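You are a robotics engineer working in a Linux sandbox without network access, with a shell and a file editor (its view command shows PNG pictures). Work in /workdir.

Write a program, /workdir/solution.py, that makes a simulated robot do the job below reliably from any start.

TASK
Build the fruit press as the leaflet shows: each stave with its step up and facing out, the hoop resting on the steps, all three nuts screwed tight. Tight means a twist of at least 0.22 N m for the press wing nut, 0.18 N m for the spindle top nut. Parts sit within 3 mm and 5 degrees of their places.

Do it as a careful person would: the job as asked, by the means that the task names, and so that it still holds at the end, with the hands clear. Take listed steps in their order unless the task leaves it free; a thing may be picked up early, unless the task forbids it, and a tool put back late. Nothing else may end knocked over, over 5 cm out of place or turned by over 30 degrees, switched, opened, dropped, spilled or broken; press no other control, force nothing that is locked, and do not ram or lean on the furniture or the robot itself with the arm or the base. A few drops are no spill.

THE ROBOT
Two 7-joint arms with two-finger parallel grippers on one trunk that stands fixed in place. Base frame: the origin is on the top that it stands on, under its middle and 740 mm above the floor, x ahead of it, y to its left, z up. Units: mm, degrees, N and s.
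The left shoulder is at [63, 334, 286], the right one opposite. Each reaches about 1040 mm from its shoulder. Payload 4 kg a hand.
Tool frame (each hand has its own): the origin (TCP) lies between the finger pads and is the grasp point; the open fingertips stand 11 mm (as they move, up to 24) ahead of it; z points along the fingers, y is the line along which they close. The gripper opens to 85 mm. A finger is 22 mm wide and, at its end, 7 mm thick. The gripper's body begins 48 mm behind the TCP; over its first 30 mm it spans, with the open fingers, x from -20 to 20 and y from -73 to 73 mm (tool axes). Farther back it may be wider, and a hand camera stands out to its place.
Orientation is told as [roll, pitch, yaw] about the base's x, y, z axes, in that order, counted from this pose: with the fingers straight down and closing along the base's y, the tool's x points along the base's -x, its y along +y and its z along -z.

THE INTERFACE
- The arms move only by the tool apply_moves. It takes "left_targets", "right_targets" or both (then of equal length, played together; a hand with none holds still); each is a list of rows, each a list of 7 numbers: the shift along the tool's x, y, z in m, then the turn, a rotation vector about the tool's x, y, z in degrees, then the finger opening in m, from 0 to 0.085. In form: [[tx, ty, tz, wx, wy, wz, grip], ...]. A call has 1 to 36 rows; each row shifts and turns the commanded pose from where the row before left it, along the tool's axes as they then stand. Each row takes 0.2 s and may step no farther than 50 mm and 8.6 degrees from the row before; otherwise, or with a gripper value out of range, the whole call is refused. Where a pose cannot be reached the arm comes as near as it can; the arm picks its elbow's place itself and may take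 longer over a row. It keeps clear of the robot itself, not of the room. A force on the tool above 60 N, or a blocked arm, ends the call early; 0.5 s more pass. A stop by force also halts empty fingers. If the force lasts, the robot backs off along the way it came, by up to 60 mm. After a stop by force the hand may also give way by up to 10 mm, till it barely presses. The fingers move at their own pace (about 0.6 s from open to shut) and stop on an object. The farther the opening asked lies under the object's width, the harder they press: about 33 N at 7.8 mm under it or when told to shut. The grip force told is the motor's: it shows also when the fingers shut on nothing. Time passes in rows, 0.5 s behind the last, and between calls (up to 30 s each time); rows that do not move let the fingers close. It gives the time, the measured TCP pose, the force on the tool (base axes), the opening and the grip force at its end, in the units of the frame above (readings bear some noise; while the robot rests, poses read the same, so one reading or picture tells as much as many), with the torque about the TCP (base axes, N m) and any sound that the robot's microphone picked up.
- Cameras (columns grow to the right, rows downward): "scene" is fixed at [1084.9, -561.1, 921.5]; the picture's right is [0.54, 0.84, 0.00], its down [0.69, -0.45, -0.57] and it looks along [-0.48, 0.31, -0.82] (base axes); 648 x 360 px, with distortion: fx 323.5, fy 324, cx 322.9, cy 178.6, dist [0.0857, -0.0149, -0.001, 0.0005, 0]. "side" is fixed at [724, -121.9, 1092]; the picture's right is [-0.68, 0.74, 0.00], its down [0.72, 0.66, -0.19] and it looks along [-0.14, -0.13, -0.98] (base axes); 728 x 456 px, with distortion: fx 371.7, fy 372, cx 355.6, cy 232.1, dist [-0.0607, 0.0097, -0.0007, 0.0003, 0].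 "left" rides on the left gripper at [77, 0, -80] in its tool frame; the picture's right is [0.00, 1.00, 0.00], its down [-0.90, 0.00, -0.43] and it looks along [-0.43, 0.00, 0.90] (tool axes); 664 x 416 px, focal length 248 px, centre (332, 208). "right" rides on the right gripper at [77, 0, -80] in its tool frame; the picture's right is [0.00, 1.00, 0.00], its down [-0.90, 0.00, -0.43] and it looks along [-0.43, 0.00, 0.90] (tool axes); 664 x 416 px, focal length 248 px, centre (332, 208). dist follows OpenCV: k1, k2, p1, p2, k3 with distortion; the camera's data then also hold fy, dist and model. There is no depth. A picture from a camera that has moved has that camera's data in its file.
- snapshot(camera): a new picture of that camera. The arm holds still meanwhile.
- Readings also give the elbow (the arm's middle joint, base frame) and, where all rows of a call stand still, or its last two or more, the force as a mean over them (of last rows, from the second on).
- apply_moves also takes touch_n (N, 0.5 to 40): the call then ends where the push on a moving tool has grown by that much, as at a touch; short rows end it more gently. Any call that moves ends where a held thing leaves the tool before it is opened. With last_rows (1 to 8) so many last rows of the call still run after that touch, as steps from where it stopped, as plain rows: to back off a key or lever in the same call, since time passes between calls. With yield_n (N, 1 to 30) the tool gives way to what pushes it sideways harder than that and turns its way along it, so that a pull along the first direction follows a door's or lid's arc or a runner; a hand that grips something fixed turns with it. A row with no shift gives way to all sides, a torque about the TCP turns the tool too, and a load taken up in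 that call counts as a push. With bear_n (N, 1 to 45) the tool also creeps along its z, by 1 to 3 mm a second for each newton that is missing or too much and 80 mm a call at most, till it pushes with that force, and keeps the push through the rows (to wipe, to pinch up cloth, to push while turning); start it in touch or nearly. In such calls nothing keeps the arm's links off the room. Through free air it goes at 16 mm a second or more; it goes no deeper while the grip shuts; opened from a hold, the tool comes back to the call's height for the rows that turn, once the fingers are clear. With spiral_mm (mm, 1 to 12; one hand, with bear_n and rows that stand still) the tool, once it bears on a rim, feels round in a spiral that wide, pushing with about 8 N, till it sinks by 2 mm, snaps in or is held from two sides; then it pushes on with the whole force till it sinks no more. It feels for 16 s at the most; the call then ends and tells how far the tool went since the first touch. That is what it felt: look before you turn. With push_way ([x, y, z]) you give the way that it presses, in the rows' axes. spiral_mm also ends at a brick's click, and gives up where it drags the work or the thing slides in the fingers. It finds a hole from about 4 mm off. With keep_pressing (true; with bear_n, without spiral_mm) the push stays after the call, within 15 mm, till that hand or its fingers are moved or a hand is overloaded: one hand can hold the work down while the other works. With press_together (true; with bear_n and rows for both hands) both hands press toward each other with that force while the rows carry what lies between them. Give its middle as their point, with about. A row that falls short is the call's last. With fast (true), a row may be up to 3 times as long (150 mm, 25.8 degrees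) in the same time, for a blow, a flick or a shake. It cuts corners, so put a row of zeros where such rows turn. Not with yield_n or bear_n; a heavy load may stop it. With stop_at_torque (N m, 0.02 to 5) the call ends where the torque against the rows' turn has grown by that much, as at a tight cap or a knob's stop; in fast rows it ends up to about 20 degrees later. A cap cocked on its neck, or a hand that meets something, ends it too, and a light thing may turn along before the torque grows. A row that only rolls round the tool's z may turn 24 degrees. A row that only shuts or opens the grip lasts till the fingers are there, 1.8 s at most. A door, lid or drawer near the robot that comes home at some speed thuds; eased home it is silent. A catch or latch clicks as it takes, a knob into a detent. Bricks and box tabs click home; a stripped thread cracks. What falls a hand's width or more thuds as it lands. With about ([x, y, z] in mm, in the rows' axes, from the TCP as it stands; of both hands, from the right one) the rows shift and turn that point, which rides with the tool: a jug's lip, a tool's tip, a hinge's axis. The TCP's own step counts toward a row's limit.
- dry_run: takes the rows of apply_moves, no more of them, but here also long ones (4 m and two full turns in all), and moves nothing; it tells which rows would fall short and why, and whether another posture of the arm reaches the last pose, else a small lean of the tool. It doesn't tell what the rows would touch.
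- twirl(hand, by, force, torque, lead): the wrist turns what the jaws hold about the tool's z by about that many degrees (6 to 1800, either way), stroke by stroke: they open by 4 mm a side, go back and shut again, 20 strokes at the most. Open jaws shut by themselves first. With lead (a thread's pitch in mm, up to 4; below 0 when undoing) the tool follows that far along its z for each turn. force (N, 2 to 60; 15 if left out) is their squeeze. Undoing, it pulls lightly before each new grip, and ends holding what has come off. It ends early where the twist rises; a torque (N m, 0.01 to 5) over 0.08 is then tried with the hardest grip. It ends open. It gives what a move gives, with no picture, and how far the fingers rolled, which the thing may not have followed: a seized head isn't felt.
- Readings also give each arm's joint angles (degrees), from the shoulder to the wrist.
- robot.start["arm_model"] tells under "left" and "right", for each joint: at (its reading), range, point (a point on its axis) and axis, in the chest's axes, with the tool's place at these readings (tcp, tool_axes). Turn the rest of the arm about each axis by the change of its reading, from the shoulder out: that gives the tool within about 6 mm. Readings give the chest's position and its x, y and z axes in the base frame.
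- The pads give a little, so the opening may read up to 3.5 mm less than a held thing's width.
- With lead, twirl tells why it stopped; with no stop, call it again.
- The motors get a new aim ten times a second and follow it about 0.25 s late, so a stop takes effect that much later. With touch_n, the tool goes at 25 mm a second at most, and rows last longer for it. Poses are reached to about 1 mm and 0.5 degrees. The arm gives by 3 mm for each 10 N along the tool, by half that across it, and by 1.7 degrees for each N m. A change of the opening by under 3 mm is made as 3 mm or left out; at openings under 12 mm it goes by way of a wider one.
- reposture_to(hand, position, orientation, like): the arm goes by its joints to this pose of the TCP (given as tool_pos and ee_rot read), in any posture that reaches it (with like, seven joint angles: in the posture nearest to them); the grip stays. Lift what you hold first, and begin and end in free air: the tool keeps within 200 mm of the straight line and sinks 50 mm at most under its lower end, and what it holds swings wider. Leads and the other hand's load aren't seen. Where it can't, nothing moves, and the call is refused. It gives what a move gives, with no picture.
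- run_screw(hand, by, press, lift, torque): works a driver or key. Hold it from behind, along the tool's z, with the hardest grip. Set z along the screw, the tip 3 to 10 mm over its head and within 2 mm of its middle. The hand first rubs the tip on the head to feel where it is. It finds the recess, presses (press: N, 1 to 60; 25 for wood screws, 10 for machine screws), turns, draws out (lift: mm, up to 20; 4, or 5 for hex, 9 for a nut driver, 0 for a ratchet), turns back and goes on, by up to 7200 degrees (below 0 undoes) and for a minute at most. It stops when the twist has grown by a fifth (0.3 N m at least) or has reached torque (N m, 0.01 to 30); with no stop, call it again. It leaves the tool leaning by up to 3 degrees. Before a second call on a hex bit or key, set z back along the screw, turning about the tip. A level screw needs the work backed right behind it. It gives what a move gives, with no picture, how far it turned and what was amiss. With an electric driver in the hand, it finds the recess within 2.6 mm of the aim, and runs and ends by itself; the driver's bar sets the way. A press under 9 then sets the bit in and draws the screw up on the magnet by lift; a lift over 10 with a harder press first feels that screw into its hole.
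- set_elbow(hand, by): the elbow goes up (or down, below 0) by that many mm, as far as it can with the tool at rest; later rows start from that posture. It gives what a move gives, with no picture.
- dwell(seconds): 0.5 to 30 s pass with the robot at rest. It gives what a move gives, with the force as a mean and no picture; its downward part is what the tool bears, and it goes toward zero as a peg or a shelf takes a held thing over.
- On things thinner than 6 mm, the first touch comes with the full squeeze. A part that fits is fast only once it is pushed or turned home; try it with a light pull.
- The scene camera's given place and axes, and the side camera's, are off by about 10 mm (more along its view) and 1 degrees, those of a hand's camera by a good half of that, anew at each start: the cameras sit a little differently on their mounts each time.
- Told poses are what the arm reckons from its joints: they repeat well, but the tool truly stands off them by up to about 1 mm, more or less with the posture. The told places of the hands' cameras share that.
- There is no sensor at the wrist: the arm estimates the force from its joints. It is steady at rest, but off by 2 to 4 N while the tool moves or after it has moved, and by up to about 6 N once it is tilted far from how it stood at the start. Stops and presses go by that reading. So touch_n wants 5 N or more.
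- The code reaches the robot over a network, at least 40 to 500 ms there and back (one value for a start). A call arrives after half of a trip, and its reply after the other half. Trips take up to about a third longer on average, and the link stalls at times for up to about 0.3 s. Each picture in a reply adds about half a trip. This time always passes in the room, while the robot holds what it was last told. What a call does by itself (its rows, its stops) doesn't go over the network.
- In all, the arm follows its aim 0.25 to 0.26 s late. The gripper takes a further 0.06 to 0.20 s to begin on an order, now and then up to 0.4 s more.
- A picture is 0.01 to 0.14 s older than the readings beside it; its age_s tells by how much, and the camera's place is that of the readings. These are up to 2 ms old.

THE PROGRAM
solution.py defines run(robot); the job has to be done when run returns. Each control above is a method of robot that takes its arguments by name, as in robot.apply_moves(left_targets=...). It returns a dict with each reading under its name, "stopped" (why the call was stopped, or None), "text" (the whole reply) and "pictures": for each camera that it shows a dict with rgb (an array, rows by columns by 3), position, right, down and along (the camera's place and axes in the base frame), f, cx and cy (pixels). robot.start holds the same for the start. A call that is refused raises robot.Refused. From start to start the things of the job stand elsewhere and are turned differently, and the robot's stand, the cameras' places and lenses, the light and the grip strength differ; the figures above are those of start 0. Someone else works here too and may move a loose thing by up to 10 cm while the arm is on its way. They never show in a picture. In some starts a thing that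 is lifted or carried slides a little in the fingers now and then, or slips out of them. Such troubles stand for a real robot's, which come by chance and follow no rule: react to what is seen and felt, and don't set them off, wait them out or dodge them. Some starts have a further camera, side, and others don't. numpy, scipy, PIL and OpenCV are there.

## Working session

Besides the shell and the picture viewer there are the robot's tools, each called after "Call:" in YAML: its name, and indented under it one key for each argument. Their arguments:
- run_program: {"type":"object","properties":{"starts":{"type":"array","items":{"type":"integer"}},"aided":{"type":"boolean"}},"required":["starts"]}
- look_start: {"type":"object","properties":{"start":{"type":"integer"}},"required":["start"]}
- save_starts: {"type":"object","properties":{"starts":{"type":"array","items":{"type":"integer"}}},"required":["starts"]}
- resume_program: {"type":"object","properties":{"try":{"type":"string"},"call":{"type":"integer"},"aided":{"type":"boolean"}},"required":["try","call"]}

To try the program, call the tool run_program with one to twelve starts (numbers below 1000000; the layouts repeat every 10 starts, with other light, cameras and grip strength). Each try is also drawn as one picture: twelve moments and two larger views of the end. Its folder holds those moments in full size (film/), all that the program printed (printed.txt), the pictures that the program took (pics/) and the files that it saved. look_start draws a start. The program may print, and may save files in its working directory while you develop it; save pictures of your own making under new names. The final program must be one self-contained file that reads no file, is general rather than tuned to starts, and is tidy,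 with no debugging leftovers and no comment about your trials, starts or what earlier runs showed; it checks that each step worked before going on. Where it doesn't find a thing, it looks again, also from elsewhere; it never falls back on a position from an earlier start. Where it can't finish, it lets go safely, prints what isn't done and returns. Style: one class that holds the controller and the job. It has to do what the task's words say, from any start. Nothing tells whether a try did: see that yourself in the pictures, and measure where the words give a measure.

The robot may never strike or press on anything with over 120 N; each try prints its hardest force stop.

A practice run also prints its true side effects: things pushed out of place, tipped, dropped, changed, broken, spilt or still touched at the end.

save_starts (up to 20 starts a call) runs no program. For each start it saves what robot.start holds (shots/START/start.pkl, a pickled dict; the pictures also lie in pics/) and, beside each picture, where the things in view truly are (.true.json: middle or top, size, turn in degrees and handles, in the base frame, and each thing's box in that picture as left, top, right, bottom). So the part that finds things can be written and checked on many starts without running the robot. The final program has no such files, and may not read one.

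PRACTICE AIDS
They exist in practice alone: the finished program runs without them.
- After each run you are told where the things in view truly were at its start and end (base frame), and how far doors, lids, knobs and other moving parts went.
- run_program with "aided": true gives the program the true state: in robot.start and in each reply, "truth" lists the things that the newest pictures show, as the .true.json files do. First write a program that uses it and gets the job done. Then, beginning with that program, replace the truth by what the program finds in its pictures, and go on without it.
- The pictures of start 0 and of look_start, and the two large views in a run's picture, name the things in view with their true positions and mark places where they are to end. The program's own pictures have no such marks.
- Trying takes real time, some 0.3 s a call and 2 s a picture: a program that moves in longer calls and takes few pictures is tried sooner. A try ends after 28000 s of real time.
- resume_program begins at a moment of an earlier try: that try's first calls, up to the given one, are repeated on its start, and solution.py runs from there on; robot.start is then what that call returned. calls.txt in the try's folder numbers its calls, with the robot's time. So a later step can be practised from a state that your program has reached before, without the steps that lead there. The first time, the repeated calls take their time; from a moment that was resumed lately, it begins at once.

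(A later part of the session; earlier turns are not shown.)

```bash
cd /workdir && sed -n 401,800p src/e_control.py; cat src/z_run.py
```

```text
            heights = part.middle[2] + np.array([4, 16, 30])
            points = sightings(part, views, circle(130, 24, *point[:2]), heights, self.known(part))
            best = likeliest([best, *map(best_match, points[:2])])
        if again and best.share > SEEN and distance(middle_of(part, best.pose), point) > 25:
            return self.examine(part, settled(part, best.pose), False)
        part.sure = best.share > FOUND
        part.pose = settled(part, best.pose) if part.sure else None
        return part.sure

    def locate(self, part):
        """Follow the leads to the part, and get new ones while it is not found."""
        for slew, closer in ((0, False), (15, True), (None, False)):
            while part.leads:
                if self.examine(part, part.leads.pop(0)):
                    part.leads = []
                    return
            if slew is not None:
                self.survey(slew, closer)
                part.leads = [part.pose] if part.carrier else part.leads
        raise RuntimeError("it is nowhere to be seen")

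    # ------------------------------------------------------------ choosing grips

    def rate_grips(self, hand, part, poses, grips, lift):
        """How well each grip suits the part at each pose, when the hand comes and goes straight up and down."""
        arm = self.arms[hand]
        tools = (poses[:, None] @ np.array([grip.pose for grip in grips])).reshape(-1, 4, 4)
        which_pose, which_grip = np.divmod(np.arange(len(tools)), len(grips))
        tilts = np.degrees(np.arccos(np.clip(-tools[:, 2, 2], -1, 1)))
        live = np.nonzero(tilts < 73)[0]
        for height in (0, lift):
            span = np.linalg.norm(stretch(arm, lifted(tools[live], height)), axis=1)
            live = live[(span > NEAREST) & (span < FARTHEST)]
        scores = np.full(len(tools), -np.inf)
        for some in np.array_split(live, len(live) // 3000 + 1) if len(live) else ():
            postures = [elbow_up(arm, tools[some])]
            for height in np.linspace(0, lift, int(lift / 50) + 2)[1:]:
                postures.append(follow(arm, postures[-1], lifted(tools[some], height)))
            free = np.min([leeway(arm, q) for q in postures], axis=0)
            clear = (free > 7) & (self.arm_gaps(hand, postures[0], idle=False) > 15)
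            scores[some[clear]] = np.minimum(free[clear], 30) * 0.08
        scores -= np.array([grip.cost for grip in grips])[which_grip] + tilts * 0.025
        room = np.full(len(tools), 5.0)
        for width, opening in {(grip.width, grip.opening) for grip in grips}:
            alike = np.array([(grip.width, grip.opening) == (width, opening) for grip in grips])[which_grip]
            alike = np.nonzero(alike & (scores > -np.inf))[0]
            shut, closing, wide = (hand_balls(gap) for gap in (width, width + 4, opening))
            rising = [(height, wide, 0.5) for height in np.linspace(0, lift, int(lift / 14) + 2)]
            for some in np.array_split(alike, len(alike) // 1500 + 1):
                for height, balls, from_part in [(0, shut, None), (0, closing, -0.3), *rising]:
                    some = some[room[some] > 1.5]
                    raised = lifted(tools[some], height)
                    if balls is not closing:
                        room[some] = np.minimum(room[some], self.gaps(place_balls(raised, balls), [part], 5))
                    if from_part is not None and height < 60:
                        local = place_balls(inverse(poses)[which_pose[some]] @ raised, balls)
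                        room[some[gaps_to(part.shape, np.eye(4), local, 2) < from_part]] = 0
        return np.where(room > 1.5, scores + np.sqrt(np.maximum(room, 0)) * 2 - 4.5, -np.inf).reshape(len(poses), -1)

    def rate_places(self, hand, part, places, usable, lift=LIFT):
        """For each place and usable grip, the best score among the part's twins, and that twin's pose."""
        poses = np.array(places)[:, None] @ part.twins
        scores = np.full((*poses.shape[:2], len(part.grips)), -np.inf)
        grips = [grip for grip, use in zip(part.grips, usable) if use]
        if grips:
            rated = self.rate_grips(hand, part, poses.reshape(-1, 4, 4), grips, lift)
            scores[..., usable] = rated.reshape(*poses.shape[:2], -1) - (0 if hand == self.hand else 2)
        return Record(scores=scores.max(axis=1), poses=poses[np.arange(len(poses))[:, None], scores.argmax(axis=1)])

    def spots(self, part):
        """Bare places amid the things on the table, where a part can be set down and gripped anew."""
        outline = np.vstack([(0, 0), self.outline([self.rack, self.mat, self.leaflet], 0)])
        points = grid(450, 20) + self.base.pose[:3, 3]
        points = points[outside(outline, points) < -15]
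        balls = np.array([[(x, y, z, 0) for z in (4, 60, 120)] for x, y, _ in points])
        room = np.min([gaps_to(s, T, balls, 130) for s, T in self.others(part)], axis=0)
        spans = np.array([np.linalg.norm(points[:, :2] - arm.points[1, :2], axis=1) for arm in self.arms.values()])
        unease = np.maximum(np.abs(spans - 480) - 60, 0)
        merit = np.where(room > part.radius + 12, room, -np.inf) - np.linalg.norm(points - part.pose[:3, 3], axis=1) / 50
        return points[list({int((merit - 0.4 * u).argmax()) for u in (*unease, unease.max(axis=0))})]

    def stops(self, part):
        """The poses in which the part can be laid by, and what each of them costs."""
        cradles = [self.rack.pose @ T for T in part.cradles]
        cradles = [T for T in cradles if self.gaps(np.array([[(*T[:2, 3], 45, 20)]]), [part, self.rack])[0] > 15]
        places = np.array(cradles + [shift(*spot) @ stand for spot in self.spots(part) for stand in part.stands])
        costs = [angle_between(T[:3, 2], Z) / 8 + (10 if i >= len(cradles) else 0) for i, T in enumerate(places)]
        return places, np.array(costs)

    def plan(self, part):
        """The best move toward the part's seat: straight there, or to a stop on the way for a new grip."""
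        def best_move(places, worths, final):
            scores = np.array([picks[hand].scores + places[hand].scores + worths for hand in HANDS])
            h, where, g = np.unravel_index(scores.argmax(), scores.shape)
            return Record(score=scores.max(), hand=HANDS[h], grip=part.grips[g], final=final,
                          source=picks[HANDS[h]].poses[0, g], target=places[HANDS[h]].poses[where, g])

        def usable(rated):
            scores = rated.scores.max(axis=0)
            ways = np.array([(grip.width, *grip.pose[:3, 2], *grip.pose[:3, 0]) for grip in part.grips]).round(2)
            kinds = np.unique(ways, axis=0, return_inverse=True)[1].ravel()
            return np.array([score > -np.inf and (scores[kinds == kind] > score).sum() < 3
                             for score, kind in zip(scores, kinds)])

        finals = np.array([grip.final for grip in part.grips])
        seats = self.base.pose @ part.seat @ spun(30 if part.torque else 180, 180)
        picks = {hand: self.rate_places(hand, part, [part.pose], finals | True) for hand in HANDS}
        ends = {hand: self.rate_places(hand, part, seats, finals, part.lift) for hand in HANDS}
        move = best_move(ends, 0, True)
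        places, costs = self.stops(part) if move.score < -7 else ((), ())
        if len(places):
            onward = np.max([(self.rate_places(hand, part, places, usable(ends[hand])).scores
                              + ends[hand].scores.max(axis=0)).max(axis=1) for hand in HANDS], axis=0)
            stops = {hand: self.rate_places(hand, part, places, usable(picks[hand])) for hand in HANDS}
            by_stop = best_move(stops, (np.maximum(onward, -20) - costs)[:, None], False)
            move = max(move, by_stop, key=lambda move: move.score)
        if move.score == -np.inf:
            part.sure, part.leads = False, [part.pose]
            raise RuntimeError("no grip brings it to its place")
        return move

    def deal_staves(self):
        """Give each slot the stave that a hand can best bring to it. Returns them in the order of the slots."""
        def scores(stave, lift):
            finals = np.array([grip.final for grip in stave.grips])
            return [self.rate_places(hand, stave, [stave.pose], finals, lift).scores[0] for hand in HANDS]

        picks, sets, seats = [scores(stave, LIFT) for stave in self.staves], [], self.ring.seat @ SLOTS
        for stave, seat in zip(self.staves, seats):
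            stave.pose = self.base.pose @ seat
            sets.append(scores(stave, stave.lift))
        self.set_pose(self.rack, self.rack.pose)
        best = (np.array(sets)[:, None] + np.array(picks)).max(axis=(2, 3))
        staves = [self.staves[i] for i in linear_sum_assignment(np.exp(-np.maximum(best, -30) / 2))[1]]
        for stave, seat in zip(staves, seats):
            stave.seat = seat
        return staves

    # ------------------------------------------------------------ taking, carrying and setting down

    def grasp(self, at, grip):
        """Go down to this tool pose with open fingers and shut them. Tells whether they hold something."""
        arrived = self.slide(lifted(at, LIFT), at, touch_n=10) or distance(self.aim[:3, 3], at[:3, 3]) < 3
        if arrived and self.squeeze(grip.width):
            return True
        self.set_fingers(grip.opening)
        self.rise(45)
        return False

    def fetch(self, part, move):
        """See that the part lies where it should, take it and lift it."""
        grip, part.sure = move.grip, False
        self.change_to(move.hand)
        self.set_pose(part, move.source)
        at = part.pose @ grip.pose
        self.travel(within_reach(self.arm, lifted(at, 55)[None], NEAREST, FARTHEST)[0], grip.opening, then=[at])
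        view = self.look()
        if part.carrier and not self.refit(part.carrier, [view], (3, 3, 0, 0, 0, 1)):
            raise RuntimeError("the rack is not where it was seen")
        spin = 0 if len(part.twins) > 10 and abs(part.pose[2, 2]) > 0.9 else 3
        if not self.refit(part, [view], (3, 3, 0.2, 1, 1, spin), axes=shift(*middle_of(part))):
            raise RuntimeError("it is not where it was seen")
        at, part.leads = part.pose @ grip.pose, [part.pose]
        if not self.grasp(at, grip):
            grip.cost += 2
            raise RuntimeError("the fingers did not get hold of it")
        off = inverse(self.tool()) @ at
        part.in_hand = shift(off[0, 3], 0, off[2, 3]) @ turn(Y, rotation_vector(off)[1]) @ inverse(grip.pose)
        self.held, part.carrier, part.grip, part.source = part, None, grip, part.pose
        if not self.slide(lifted(at, LIFT)):
            raise RuntimeError("it did not come up with the hand")
        self.check_hold(self.look())

    def check_hold(self, view):
        """See how the part lies in the fingers, in which it may have slid."""
        part, tool = self.held, self.tool()
        if not self.gripping(part.grip.width):
            raise RuntimeError("it slipped out of the fingers")
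        spread, others = (1, 0.5, 0.4, 1, 2, 1), self.others(part)
        best = fit(part.shape, part.pose, [view], spread, (5, 3, 2, 1.5), others, tool)
        tilted = [tool @ turn(Y, angle) @ part.in_hand for angle in range(-24, 25, 4)]
        slid = search(part.shape, tilted, grid(14, 1.5)[:, [0, 2, 1]] @ tool[:3, :3].T, [view], 2, spread, others, 3, tool)
        if slid.share > best.share + 0.08:
            best = slid
        if best.share > SEEN:
            part.pose, part.in_hand = best.pose, inverse(tool) @ best.pose

    def carry_to(self, pose):
        """The tool pose that brings the held part to this pose."""
        return pose @ inverse(self.held.in_hand)

    def let_go(self, pose, height):
        """Open the fingers and rise, leaving the part at about this pose."""
        part, self.held = self.held, None
        part.pose, part.leads = pose, [pose]
        self.set_fingers(part.grip.opening)
        self.rise(height)

    def set_down(self, target):
        berth = inverse(self.rack.pose) @ target
        self.travel(self.carry_to(lifted(target, LIFT)), then=[self.carry_to(target)])
        view = self.look()
        self.check_hold(view)
        self.refit(self.rack, [view], (1, 1, 0, 0, 0, 0.3))
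        target = self.rack.pose @ berth
        self.slide(self.carry_to(lifted(target, 15)), self.carry_to(lifted(target, -3)), touch_n=6)
        self.let_go(target, 40)

    def recover(self):
        """After a setback, put back what the fingers still hold, or else note where it fell."""
        part = self.held
        if part and self.gripping(part.grip.width):
            self.rise(LIFT)
            self.set_down(part.source)
        elif part:
            self.let_go(grounded(part.shape, part.pose, MAT_TOP), LIFT)

    # ------------------------------------------------------------ fitting the parts

    def align(self, part):
        """In one picture, see the held part and the press round its seat. Tells whether the press is there."""
        view = self.look()
        self.check_hold(view)
        if not self.refit(self.base, [view], (3, 3, 0, 0, 0, 1), (8, 5, 3, 2, 1.5)):
            return False
        spot = lifted(part.seat, part.first_touch)
        near = cropped(self.loaded(self.base), spot[:3, 3], part.radius + 45)
        result = fit(near, self.base.pose, [view], (1, 1, 0, 0, 0, 0.3), (3, 2, 1.5), self.others(self.base),
                     self.base.pose @ spot)
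        if result.share > SEEN:
            self.set_pose(self.base, result.pose)
        return True

    def lower(self, goal):
        """Lower the held part to the goal, feeling round for the way in wherever it lands too high."""
        part = self.held
        tries = [np.zeros(3)] + [1.3 * r * heading(a + 45 * r) for r in (1, 2) for a in range(0, 360, 90 // r)]
        centre, height, tried = np.zeros(3), part.first_touch, 0
        self.slide(self.carry_to(lifted(goal, height + 3)), speed=60)
        while tried < len(tries) and self.gripping(part.grip.width):
            swivel = about(goal[:3, 3], turn(Z, (0, 1, -1)[tried % 3] * (2.5 if part.name == "bar" else 0)))
            below = shift(*centre + tries[tried]) @ swivel @ goal
            self.slide(self.carry_to(lifted(below, height + 2.5)), self.carry_to(lifted(below, -2)), touch_n=12)
            reached = part.pose[2, 3] - goal[2, 3]
            if reached < 4:
                return True
            if reached < height - 1.5:
                centre, tried = (part.pose - goal)[:3, 3] * (1, 1, 0), 0
            else:
                tried += 1
            height = min(height, reached)
            self.slide(lifted(self.aim, 2.5))
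        return False

    def land(self, goal):
        """Set the held nut on its stud, rubbing it round on the tip till it drops on."""
        nut = self.held
        self.slide(self.carry_to(lifted(goal, nut.first_touch + 3)), speed=60)
        for radius in (1.2, 2.0, 2.8, None):
            self.slide(self.carry_to(goal), touch_n=6, speed=20)
            height = nut.pose[2, 3] - goal[2, 3]
            if height < nut.first_touch - 3.5 or not radius:
                return 2.5 < height < nut.first_touch - 3.5
            pressed = lifted(self.aim, -1.5)
            rubs = [shift(*radius * min(1, 0.4 + a / 600) * heading(a)) @ pressed for a in range(0, 720, 40)]
            self.play([pressed, *rubs, pressed])

    def first_of_stroke(self, tools):
        """Which of these tool poses leaves the wrist the most room for half a turn."""
        return np.abs(elbow_up(self.arm, np.array(tools) @ turn(Z, 90))[:, 6]).argmin()

    def fit_in(self, part, target):
        """Carry the held part over the press and lower it into its seat, or a nut onto its stud."""
        if part.torque:
            targets = target @ spun(10)
            target = targets[self.first_of_stroke(self.carry_to(targets))]
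        berth = inverse(self.base.pose) @ target
        for _ in range(3):
            at = self.carry_to(self.base.pose @ berth)
            self.travel(lifted(at, part.lift), then=[at, *stroke(at)] if part.torque else [at])
            if not self.align(part):
                self.survey()
                continue
            self.slide(self.carry_to(lifted(self.base.pose @ berth, part.first_touch + 18)),
                       self.carry_to(lifted(self.base.pose @ berth, part.first_touch + 8)), speed=80)
            self.align(part)
            goal = self.base.pose @ berth
            if self.gaps(place_balls(self.carry_to(goal)[None], hand_balls(part.grip.width)))[0] < -1:
                break
            if self.land(goal) if part.torque else self.lower(goal):
                return goal
            if not self.slide(lifted(self.aim, goal[2, 3] + part.lift - part.pose[2, 3]), speed=60):
                break
        raise RuntimeError("it does not go into its place")

    def screw(self, nut):
        """Run the nut that the fingers hold down its stud by half turns, and tighten it."""
        grip, seat, self.held = turning_grip(nut), self.base.pose @ nut.seat, None
        height = nut.pose[2, 3] - seat[2, 3]
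        start = frame(seat[:3, 3] + grip.pose[:3, 3], -Z, self.aim[:3, 0])
        for _ in range(int(2 * height / THREAD_PITCH) + 4):
            way = [about(seat[:3, 3], turn(Z, -a)) @ self.aim for a in np.linspace(0, 180, 23)[1:]]
            if not self.play(way, stop_at_torque=0.3) or not self.gripping(grip.width):
                break
            height = max(height - THREAD_PITCH / 2, 0)
            back = [lifted(start, height) @ turn(Z, a) for a in np.linspace(180, 0, 9)]
            way = [self.aim, *blend(self.aim, back[0]), *back[1:], back[-1]]
            if not self.play(way, [grip.opening] * (len(way) - 1) + [grip.width - 11]) or not self.gripping(grip.width):
                break
        self.set_fingers(grip.opening)
        for by in (90, 360, 720):
            reply = self.call("twirl", hand=self.hand, by=by, force=30, lead=THREAD_PITCH, torque=nut.torque)
            self.aims[self.hand], self.openings[self.hand] = self.tool(), float(self.reading("finger_gap"))
            nut.tight = "rose to the torque asked for" in reply["text"]
            if nut.tight or reply["stopped"]:
                break
        nut.pose = frame(seat[:3, 3], Z, self.aim[:3, 1])
        nut.sure, nut.leads = False, [nut.pose]
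        self.set_fingers(grip.opening)
        self.rise(45)

    def take_up_turning(self, nut):
        """Grip a nut that sits on its stud."""
        grip, nut.sure, nut.leads = turning_grip(nut), False, [nut.pose]
        upright = frame((*(self.base.pose @ nut.seat)[:2, 3], nut.pose[2, 3]), Z, nut.pose[:3, 0])
        tools = upright @ nut.twins @ grip.pose
        at = tools[self.first_of_stroke(tools)]
        self.travel(lifted(at, LIFT), grip.opening, then=[at, *stroke(at)])
        if not self.grasp(at, grip):
            raise RuntimeError("the fingers did not get hold of it")

    def misplaced(self, part):
        """How far the part is from its seat: sideways, upward, and in degrees of tilt."""
        seat = self.base.pose @ part.seat
        off = middle_of(part) - middle_of(part, seat)
        return np.hypot(*off[:2]), off[2], min(angle_between(T[:3, 2], Z) for T in part.pose @ part.twins)

    def advance(self, part):
        """Take the part one move nearer to being in its place."""
        if not part.sure:
            self.locate(part)
        aside, above, tilt = self.misplaced(part)
        if max(aside, abs(above)) < 3 and tilt < 5 and part.tight:
            part.carrier = self.base
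            self.set_pose(part, min(self.base.pose @ part.seat @ part.twins, key=lambda T: sum(apart(T, part.pose)))
                          if not part.torque else frame((self.base.pose @ part.seat)[:3, 3], Z, part.pose[:3, 0]))
        elif part.torque and aside < 5 and abs(above) < part.first_touch:
            self.take_up_turning(part)
            self.screw(part)
        else:
            part.tight = not part.torque
            move = self.plan(part)
            self.fetch(part, move)
            if not move.final:
                return self.set_down(move.target)
            goal = self.fit_in(part, move.target)
            if part.torque:
                return self.screw(part)
            self.let_go(goal, 55)
            part.sure = self.refit(part, [self.look()], (1, 1, 1, 1, 1, 0))
            part.sure = part.sure and max(np.abs(self.misplaced(part))) < 3

    def install(self, part):
        for _ in range(12):
            try:
                self.advance(part)
            except RuntimeError as setback:
                print(f"Setback with the {part.name}: {setback}.")
                self.recover()
            if part.carrier is self.base:
                return
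        raise RuntimeError(f"the {part.name} would not go in")

    # ------------------------------------------------------------ the job

    def clear_away(self):
        """Set down whatever is still held, and take the hand out of the way."""
        if self.held:
            self.slide(grounded(self.held.shape, self.held.pose) @ inverse(self.held.in_hand), touch_n=6)
            self.let_go(self.held.pose, 55)
        self.travel(rest_pose(self.arm))

    def build(self):
        try:
            self.first_survey()
            self.install(self.ring)
            for part in [*self.deal_staves(), *self.upper_parts]:
                self.install(part)
        except RuntimeError as trouble:
            print(f"Giving up: {trouble}.")
        try:
            self.clear_away()
        except RuntimeError as trouble:
            print(f"The hand is not back at rest: {trouble}.")
        left = [part.name for part in self.parts if part.carrier is not self.base]
        print(f"Not in place: {', '.join(left)}." if left else "The press is built and its three nuts are tight.")


def run(robot):
    FruitPress(robot).build()
```

```bash
cd /workdir && sed -n 22,88p src/d_arm.py; cat harness.py fake.py; cat lg.sh
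```

```text
                  wrist=place(inverse(tools[0]), points[0, 5]))


def arm_chain(arm, postures):
    """Tool poses, joint points and joint axes for rows of joint angles."""
    angles = np.radians(postures)[..., None, None]
    cross = np.cross(np.eye(3), arm.axes[:, None])
    links = np.tile(np.eye(4), (len(postures), 7, 1, 1))
    links[..., :3, :3] += np.sin(angles) * cross + (1 - np.cos(angles)) * (cross @ cross)
    links[..., :3, 3] = arm.points - np.einsum("njab,jb->nja", links[..., :3, :3], arm.points)
    for j in range(1, 7):
        links[:, j] = links[:, j - 1] @ links[:, j]
    points, axes = (np.einsum("njab,jb->nja", links[..., :3, :3], v) for v in (arm.points, arm.axes))
    return links[:, 6] @ arm.tool, points + links[..., :3, 3], axes


def follow(arm, postures, goals, rounds=2):
    """Postures that reach the goals with the least joint motion, as the robot chooses them."""
    for _ in range(rounds):
        tools, points, axes = arm_chain(arm, postures)
        left = goals[:, :3, :3] @ tools[:, :3, :3].transpose(0, 2, 1)
        error = np.c_[(goals - tools)[:, :3, 3] / 1000, (left - left.transpose(0, 2, 1))[:, [2, 0, 1], [1, 2, 0]] / 2]
        slopes = np.dstack([np.cross(axes, tools[:, None, :3, 3] - points) / 1000, axes])
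        normal = slopes.transpose(0, 2, 1) @ slopes + 1e-5 * np.eye(6)
        postures = postures + np.degrees(slopes @ np.linalg.solve(normal, error[..., None]))[..., 0]
    return postures


def track(arm, posture, way):
    postures = []
    for goal in way:
        posture = follow(arm, posture[None], goal[None])[0]
        postures.append(posture)
    return np.array(postures)


def stretch(arm, tools):
    """From the shoulder to the wrist, for each tool pose."""
    return tools[:, :3, :3] @ arm.wrist + tools[:, :3, 3] - arm.points[1]


def elbow_up(arm, tools):
    """The postures that reach these tool poses with the elbow at its highest."""
    def zyz(R):
        return np.degrees(np.c_[np.arctan2(R[:, 1, 2], R[:, 0, 2]), np.arccos(np.clip(R[:, 2, 2], -1, 1)),
                                np.arctan2(R[:, 2, 1], -R[:, 2, 0])])

    upper, fore = distance(arm.points[3], arm.points[1]), distance(arm.points[5], arm.points[3])
    out = stretch(arm, tools)
    span = np.clip(np.linalg.norm(out, axis=1), upper - fore + 1, upper + fore - 1)
    lift = np.degrees(np.arccos((upper ** 2 + span ** 2 - fore ** 2) / (2 * upper * span)))
    bend = np.degrees(np.arccos((span ** 2 - upper ** 2 - fore ** 2) / (2 * upper * fore)))
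    lean = np.degrees(np.arctan2(np.hypot(out[:, 0], out[:, 1]), out[:, 2])) - lift
    slew = np.degrees(np.arctan2(out[:, 1], out[:, 0]))
    forearm = Rotation.from_euler("ZY", np.c_[slew, lean + bend], degrees=True).as_matrix()
    wrist = zyz(forearm.transpose(0, 2, 1) @ tools[:, :3, :3] @ arm.tool[:3, :3].T)
    senses = np.sign(arm.axes.sum(axis=1))
    return follow(arm, np.c_[slew, lean, 0 * slew, bend, wrist] * senses, tools)


def leeway(arm, postures):
    """Degrees that each posture keeps from the joints' ends, a straight wrist and a straight elbow."""
    ends = np.minimum(postures - arm.limits[:, 0], arm.limits[:, 1] - postures)
    return np.min([(ends * (1, 1, 1, 2, 1, 1.5, 1)).min(axis=1), postures[:, 5] - 12, postures[:, 3] - 10], axis=0)


def within_reach(arm, tools, nearest, farthest):


# ---------------------------------------------------------------- dev harness
import json, pickle, time, os, sys, builtins, warnings, traceback, resource
warnings.simplefilter("ignore")
np.set_printoptions(precision=1, suppress=True, linewidth=200)
T0=time.time(); LOG=open('log.txt','w')
def print(*a,**k):
    k.pop('flush',None); builtins.print(*a,file=LOG,flush=True,**k)
    if os.getcwd().startswith('/tmp/fake') or str(a[0]).startswith(('Setback','Giving','Not in','The ','Leaving','Looking','CRASH')): builtins.print(*a,**k)
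def show(T): return 'None' if T is None else f'{np.round(T[:3,3],1).tolist()} rpy {np.round(Rotation.from_matrix(T[:3,:3]).as_euler("xyz",degrees=True),1).tolist()}'
def delta(A,B): return f'{np.round((B-A)[:3,3],1).tolist()} {np.round(rotation_vector(B@inverse(A)),1).tolist()}'
fit0,match0,search0=fit,match,search
def fit(s,T,views,spread,*a,**k):
    r=fit0(s,T,views,spread,*a,**k); f=sys._getframe(1); who=f.f_code.co_name
    if who in('refit','align','check_hold','examine'):
        t=f.f_locals.get('thing') or f.f_locals.get('part')
        print(f'      {who} {t.name} {r.share:.2f} n{r.count} by {delta(T,r.pose)}')
        if who=='refit' and t.name=='stave' and sys._getframe(2).f_code.co_name=='fetch':
            print(f'        facing margin {r.share-fit0(s,r.pose@turn(Z,180),views,spread,*a,**k).share:.2f}')
    return r
def search(s,poses,*a,**k):
    r=search0(s,poses,*a,**k); f=sys._getframe(1)
    if f.f_code.co_name=='check_hold':
        b=f.f_locals['best']; T=f.f_locals['tool']
        if r.share>b.share+.04: print(f'      slid? {r.share:.2f} in tool {delta(inverse(T)@f.f_locals["part"].pose,inverse(T)@r.pose)}')
    return r
def match(thing,s,point,turns,views,others):
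    t=time.time(); r=match0(thing,s,point,turns,views,others)
    print(f'      match {thing.name} near {np.round(point).astype(int).tolist()} {len(turns)}t {r.share:.2f} n{r.count} {show(r.pose)} {time.time()-t:.1f}s'); return r
class Dev(FruitPress):
    n = 0; nv = 0
    def call(self, control, **k):
        self.n += 1
        try: r = super().call(control, **k)
        except RuntimeError as e: self.n -= 1; print('REFUSED',control,e); raise
        if control != 'snapshot':
            extra = [l for l in r['text'].split('\n') if l and not l.startswith(('left_', 'right_', 'clock', 'chest')) and 'joints allow' not in l and not l.startswith(('hardest','stops so'))]
            o = {a: (len(b) if 'targets' in a else b) for a, b in k.items() if a not in ('like','hand','position','orientation')}
            R = self.reading; f=sys._getframe(1); who=[]
            while f and len(who)<2:
                if f.f_code.co_name not in('play','slide','call','<genexpr>','swing_above_goal'): who.append(f.f_code.co_name)
                f=f.f_back
            print(f"#{self.n} t{r.get('clock')} {self.hand[0]} {who[1]}.{who[0]}", *o.values(), 'at', R('tool_pos'), R('ee_rot'), 'F', R('wrist_force'), 'Tz', R('ft_torque')[2], 'gap', R('finger_gap'), R('finger_force'), 'J', R('joint angles').round().astype(int), *(['\n      >>', extra] if extra else []))
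        else:
            c = k['camera']; P = r['pictures'][c]; name = f'v{self.nv:03d}'; self.nv += 1
            cv2.imwrite(name + '.png', P['rgb'][:, :, ::-1])
            d = {k: (v.tolist() if hasattr(v, 'tolist') else v) for k, v in P.items() if k != 'rgb'}
            d['state'] = {k: v for k, v in self.readings.items() if k.startswith(('left_', 'right_'))}
            d['truth'] = r.get('truth'); d['hand'] = c; d['mount'] = self.mounts[c].tolist(); d['table']=np.asarray(self.tables.get(c,np.zeros(3))).tolist()
            d['things'] = [(t.name, t.pose.tolist()) for t in self.things if t.pose is not None]
            json.dump(d, open(name + '.json', 'w'))
            print(f'#{self.n} snap {name}')
        return r
    def plan(self,part):
        t=time.time(); m=super().plan(part); g=m.grip
        print(f'PLAN {part.name} {m.hand} final {m.final} score {m.score:.1f} w{g.width} grip {show(g.pose@DOWN)} tilt {angle_between((m.source@g.pose)[:3,2],-Z):.0f}->{angle_between((m.target@g.pose)[:3,2],-Z):.0f} to {show(m.target)} {time.time()-t:.1f}s'); return m
    def examine(self,part,lead,again=True):
        r=super().examine(part,lead,again); print('EXAMINED',part.name,r,show(part.pose)); return r
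    def find_parts(self,views):
        super().find_parts(views); print('WORLD',*[f'\n   {t.name} {show(t.pose)}' for t in self.things[1:] if t.name!='stave'])
    def lower(self,goal):
        n=self.n; r=super().lower(goal); print('LOWERED',self.held.name,r,'calls',self.n-n,delta(goal,self.held.pose)); return r
    def land(self,goal):
        n=self.n; r=super().land(goal); print('LANDED',self.held.name,r,'calls',self.n-n,delta(goal,self.held.pose)); return r
    def misplaced(self,part):
        r=super().misplaced(part)
        if r[0]<10: print('   off seat',part.name,np.array(r))
        return r
    def install(self,part):
        self.save(part); super().install(part)
    def advance(self,part):
        self.save(part,False); super().advance(part)
    KEYS=('pose','berth','seat','leads','sure','tight')
    def save(self,part,loud=True):
        I=lambda t:None if t is None else [i for i,x in enumerate(self.things) if x is t][0]
        pickle.dump(dict(things=[({k:vars(t)[k] for k in self.KEYS if k in vars(t)},I(t.carrier)) for t in self.things],part=I(part),**{k:vars(self)[k] for k in ('aims','openings','hand','mounts','tables','n')}),open(f'at{self.n}.pkl','wb'))
        if loud: print(f'==== {part.name}: call {self.n}, t{self.readings["clock"]}, real {time.time()-T0:.0f} s, cpu {time.process_time():.0f} s, {resource.getrusage(resource.RUSAGE_SELF).ru_maxrss>>10} MB')
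    def restore(self,run,n):
        d=pickle.load(open(f'/workdir/runs/{run}/at{n}.pkl','rb'))
        for t,(v,c) in zip(self.things,d.pop('things')): vars(t).update(v); t.carrier=None if c is None else self.things[c]
        part=self.things[d.pop('part')]; vars(self).update(d); return part
def run(robot):
    d=Dev(robot)
    try: job(d)
    except Exception: print('CRASH',traceback.format_exc())
    print('==== end',d.readings['clock'],f'real {time.time()-T0:.0f} cpu {time.process_time():.0f}')
def job(d): d.build()
"""kinematics-only stand-in for the robot with perfect sight, to catch mistakes before a try"""
import sys, pickle, os, re, numpy as np
os.makedirs('/tmp/fake',exist_ok=True); os.chdir('/tmp/fake')
sys.path.insert(0,'/workdir'); import solution as S
from solution import *
class Fake:
    Refused=ValueError; width=20
    def __init__(s,n):
        s.start=pickle.load(open(f'/workdir/shots/{n}/start.pkl','rb')); s.r=dict(s.start)
        s.arm={h:S.make_arm(s.start,h) for h in S.HANDS}; s.q={h:np.array(s.start[h+'_joint angles']) for h in S.HANDS}
        s.T={h:S.arm_chain(s.arm[h],s.q[h][None])[0][0] for h in S.HANDS}; s.t=0
    def reply(s,text=''):
        r=dict(s.r); r['text']=text; r['clock']=round(s.t,1); r['stopped']=None
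        for h in S.HANDS:
            T=S.arm_chain(s.arm[h],s.q[h][None])[0][0]; r[h+'_tool_pos']=T[:3,3].tolist(); r[h+'_joint angles']=s.q[h].tolist()
            r[h+'_ee_rot']=Rotation.from_matrix((T@S.DOWN)[:3,:3]).as_euler('xyz',degrees=True).tolist()
        return r
    def apply_moves(s,**k):
        for h in S.HANDS:
            rows=k.get(h+'_targets',[]); assert len(rows)<=36
            for r in rows:
                assert np.linalg.norm(r[:3])<=.05 and (np.linalg.norm(r[3:6])<=8.6 or (abs(r[5])<=24 and np.abs(r[:5]).max()<1e-6)) and 0<=r[6]<=.085,r
                s.T[h]=s.T[h]@S.shift(*np.array(r[:3])*1000)@S.turn(r[3:6]); s.q[h]=S.follow(s.arm[h],s.q[h][None],s.T[h][None],3)[0]; on=r[6]*1000<s.width-3
                s.r[h+'_finger_gap']=s.width if on else r[6]*1000; s.r[h+'_finger_force']=33 if on else 0; s.t+=.2
                if S.leeway(s.arm[h],s.q[h][None])[0]<0: print('   !! leeway',s.q[h])
        s.t+=.7; return s.reply()
    def twirl(s,**k): return s.reply('rose to the torque asked for')
    def reposture_to(s,hand,position,orientation,like):
        s.T[hand]=S.shift(*position)@S.turn(S.Z,orientation[2])@S.turn(S.Y,orientation[1])@S.turn(S.X,orientation[0])@S.DOWN; s.q[hand]=S.follow(s.arm[hand],np.array([like]),s.T[hand][None],6)[0]; return s.reply()
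    def snapshot(s,camera):
        P=dict(s.start['pictures'][camera])
        C=s.T[camera]@S.CAMERA; P.update(position=C[:3,3],right=C[:3,0],down=C[:3,1],along=C[:3,2],rgb=P['rgb']*0)
        return {'pictures':{camera:P},'text':'','stopped':None}
class Seer(Dev):
    def calibrate(s,views): s.place_all(s.fixtures)
    def find_fixtures(s,views): pass
    def find_parts(s,views):
        if s.ring.pose is None: s.place_all([p for p in s.parts if not p.carrier])
    def place_all(s,things):
        for t in things:
            s.set_pose(t,s.world[t.name].pop(0)); t.leads=[t.pose]
    def grasp(s,at,grip): s.robot.width=grip.width; return super().grasp(at,grip)
    def set_fingers(s,o):
        r=super().set_fingers(o); return r
    def let_go(s,*a): super().let_go(*a); s.robot.width=0
    def land(s,goal): s.slide(s.carry_to(lifted(goal,7))); return True
    def screw(s,nut): super().screw(nut); s.robot.width=0
def fit(s,T,*a,**k): return Record(pose=T,share=.6,count=100)
def match(thing,s,point,*a): return Record(pose=thing.pose,share=.1,count=100)
def search(s,poses,*a): return Record(pose=poses[0],share=.1,count=100)
S.fit,S.match,S.search=fit,match,search
def parse(text):
    w={}
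    for m in re.finditer(r'\n   ([a-z ]+) \[(.*?)\] rpy \[(.*?)\]',text):
        T=shift(*eval(m.group(2))); T[:3,:3]=Rotation.from_euler('xyz',eval(m.group(3)),degrees=True).as_matrix(); w.setdefault(m.group(1),[]).append(T)
    return w
if __name__=='__main__':
    n=int(sys.argv[1]); d=Seer(Fake(n)); d.world=parse(open(f'/workdir/worlds/{n}.txt').read()); d.build()
#!/bin/bash
# lg.sh RUN [sed range]
sed -n "${2:-1,\$}p" /workdir/runs/$(printf %03d $1)_*/log.txt | sed -e 's/stopped in row \([0-9]*\).*got/touch row \1/' -e "s/{'[a-z]*_targets': //" -e 's/  */ /g' | cut -c1-${3:-200}
```

```bash
cd /workdir; grep -n -E "PLAN|Setback|Leaving|====|WORLD" /tmp/f2.txt | head -60; cat worlds/2.txt
```

```text
22:==== ring: call 21, t41.5, real 4 s, cpu 3 s, 304 MB
28:PLAN ring right final True score -3.2 w22 grip [-17.3, 49.0, 32.2] rpy [0.0, -18.0, -153.0] tilt 18->18 to [565.2, -189.5, 30.0] rpy [0.0, 0.0, -5.2] 3.0s
48:==== stave: call 41, t70.4, real 18 s, cpu 17 s, 304 MB
49:PLAN stave right final True score 2.6 w12 grip [1.0, 0.0, 82.3] rpy [0.0, -24.0, 180.0] tilt 24->24 to [614.0, -178.4, 30.0] rpy [0.0, 0.0, 102.8] 1.0s
72:==== stave: call 60, t92.2, real 23 s, cpu 22 s, 304 MB
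73:PLAN stave right final True score 2.8 w12 grip [0.3, 0.0, 82.5] rpy [0.0, 8.0, 0.0] tilt 8->8 to [569.7, -139.7, 30.0] rpy [0.0, 0.0, 174.8] 1.5s
95:==== stave: call 78, t112.0, real 27 s, cpu 25 s, 304 MB
96:PLAN stave left final True score -0.9 w12 grip [-0.3, 0.0, 82.5] rpy [0.0, 8.0, 180.0] tilt 8->8 to [519.2, -169.8, 30.0] rpy [0.0, 0.0, -113.2] 1.1s
103:Setback with the stave: found no clear way for the hand.
123:PLAN stave left final True score 3.1 w12 grip [-0.3, 0.0, 82.5] rpy [0.0, 8.0, 180.0] tilt 8->8 to [519.2, -169.8, 30.0] rpy [0.0, 0.0, -113.2] 1.1s
129:Setback with the stave: found no clear way for the hand.
149:Leaving out a picture: found no clear way for the hand.
172:Setback with the stave: it is nowhere to be seen.
192:Leaving out a picture: found no clear way for the hand.
215:Setback with the stave: it is nowhere to be seen.
255:Setback with the stave: it is nowhere to be seen.
274:Leaving out a picture: found no clear way for the hand.
298:Setback with the stave: it is nowhere to be seen.
338:Setback with the stave: it is nowhere to be seen.
357:Leaving out a picture: found no clear way for the hand.
381:Setback with the stave: it is nowhere to be seen.
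421:Setback with the stave: it is nowhere to be seen.
440:Leaving out a picture: found no clear way for the hand.
464:Setback with the stave: it is nowhere to be seen.
504:Setback with the stave: it is nowhere to be seen.
523:Leaving out a picture: found no clear way for the hand.
547:Setback with the stave: it is nowhere to be seen.
WORLD 
   base [565.2, -189.5, 0.0] rpy [0.0, 0.0, -5.2] 
   rack [262.5, -204.8, 0.0] rpy [0.0, 0.0, 2.0] 
   mat [846.5, -224.5, 0.0] rpy [0.0, 0.0, -2.5] 
   leaflet [826.7, -49.1, 0.0] rpy [0.0, 0.0, -0.5] 
   ring [840.7, -149.0, 5.4] rpy [-0.0, 0.0, -2.5] 
   hoop [772.8, -296.6, 8.0] rpy [0.0, 0.0, 0.0] 
   plunger [977.3, -346.2, 4.0] rpy [0.0, -0.0, 0.0] 
   beam [258.7, -97.9, 53.6] rpy [0.0, 0.0, 2.0] 
   wing nut [145.1, -275.0, 16.8] rpy [87.4, -1.1, -52.4] 
   wing nut [404.0, -333.5, 16.8] rpy [90.0, 0.0, -105.6] 
   bar [259.3, -348.3, 5.2] rpy [3.3, -0.7, 35.6] 
   top nut [992.1, -214.7, 17.2] rpy [-177.4, 0.2, -0.4]
time 48.493194341659546
[('base', [563.0, -201.0, 102.0], -5.0, 0), ('ring', [837.0, -150.0, 17.0], -2.0, 0), ('hoop', [771.0, -298.0, 21.0], -2.0, 0), ('plunger', [972.0, -346.0, 54.0], -5.0, 0), ('spindle', [257.0, -99.0, 75.0], 2.0, 0), ('bar', [258.0, -350.0, 14.0], 36.0, 0)]
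```

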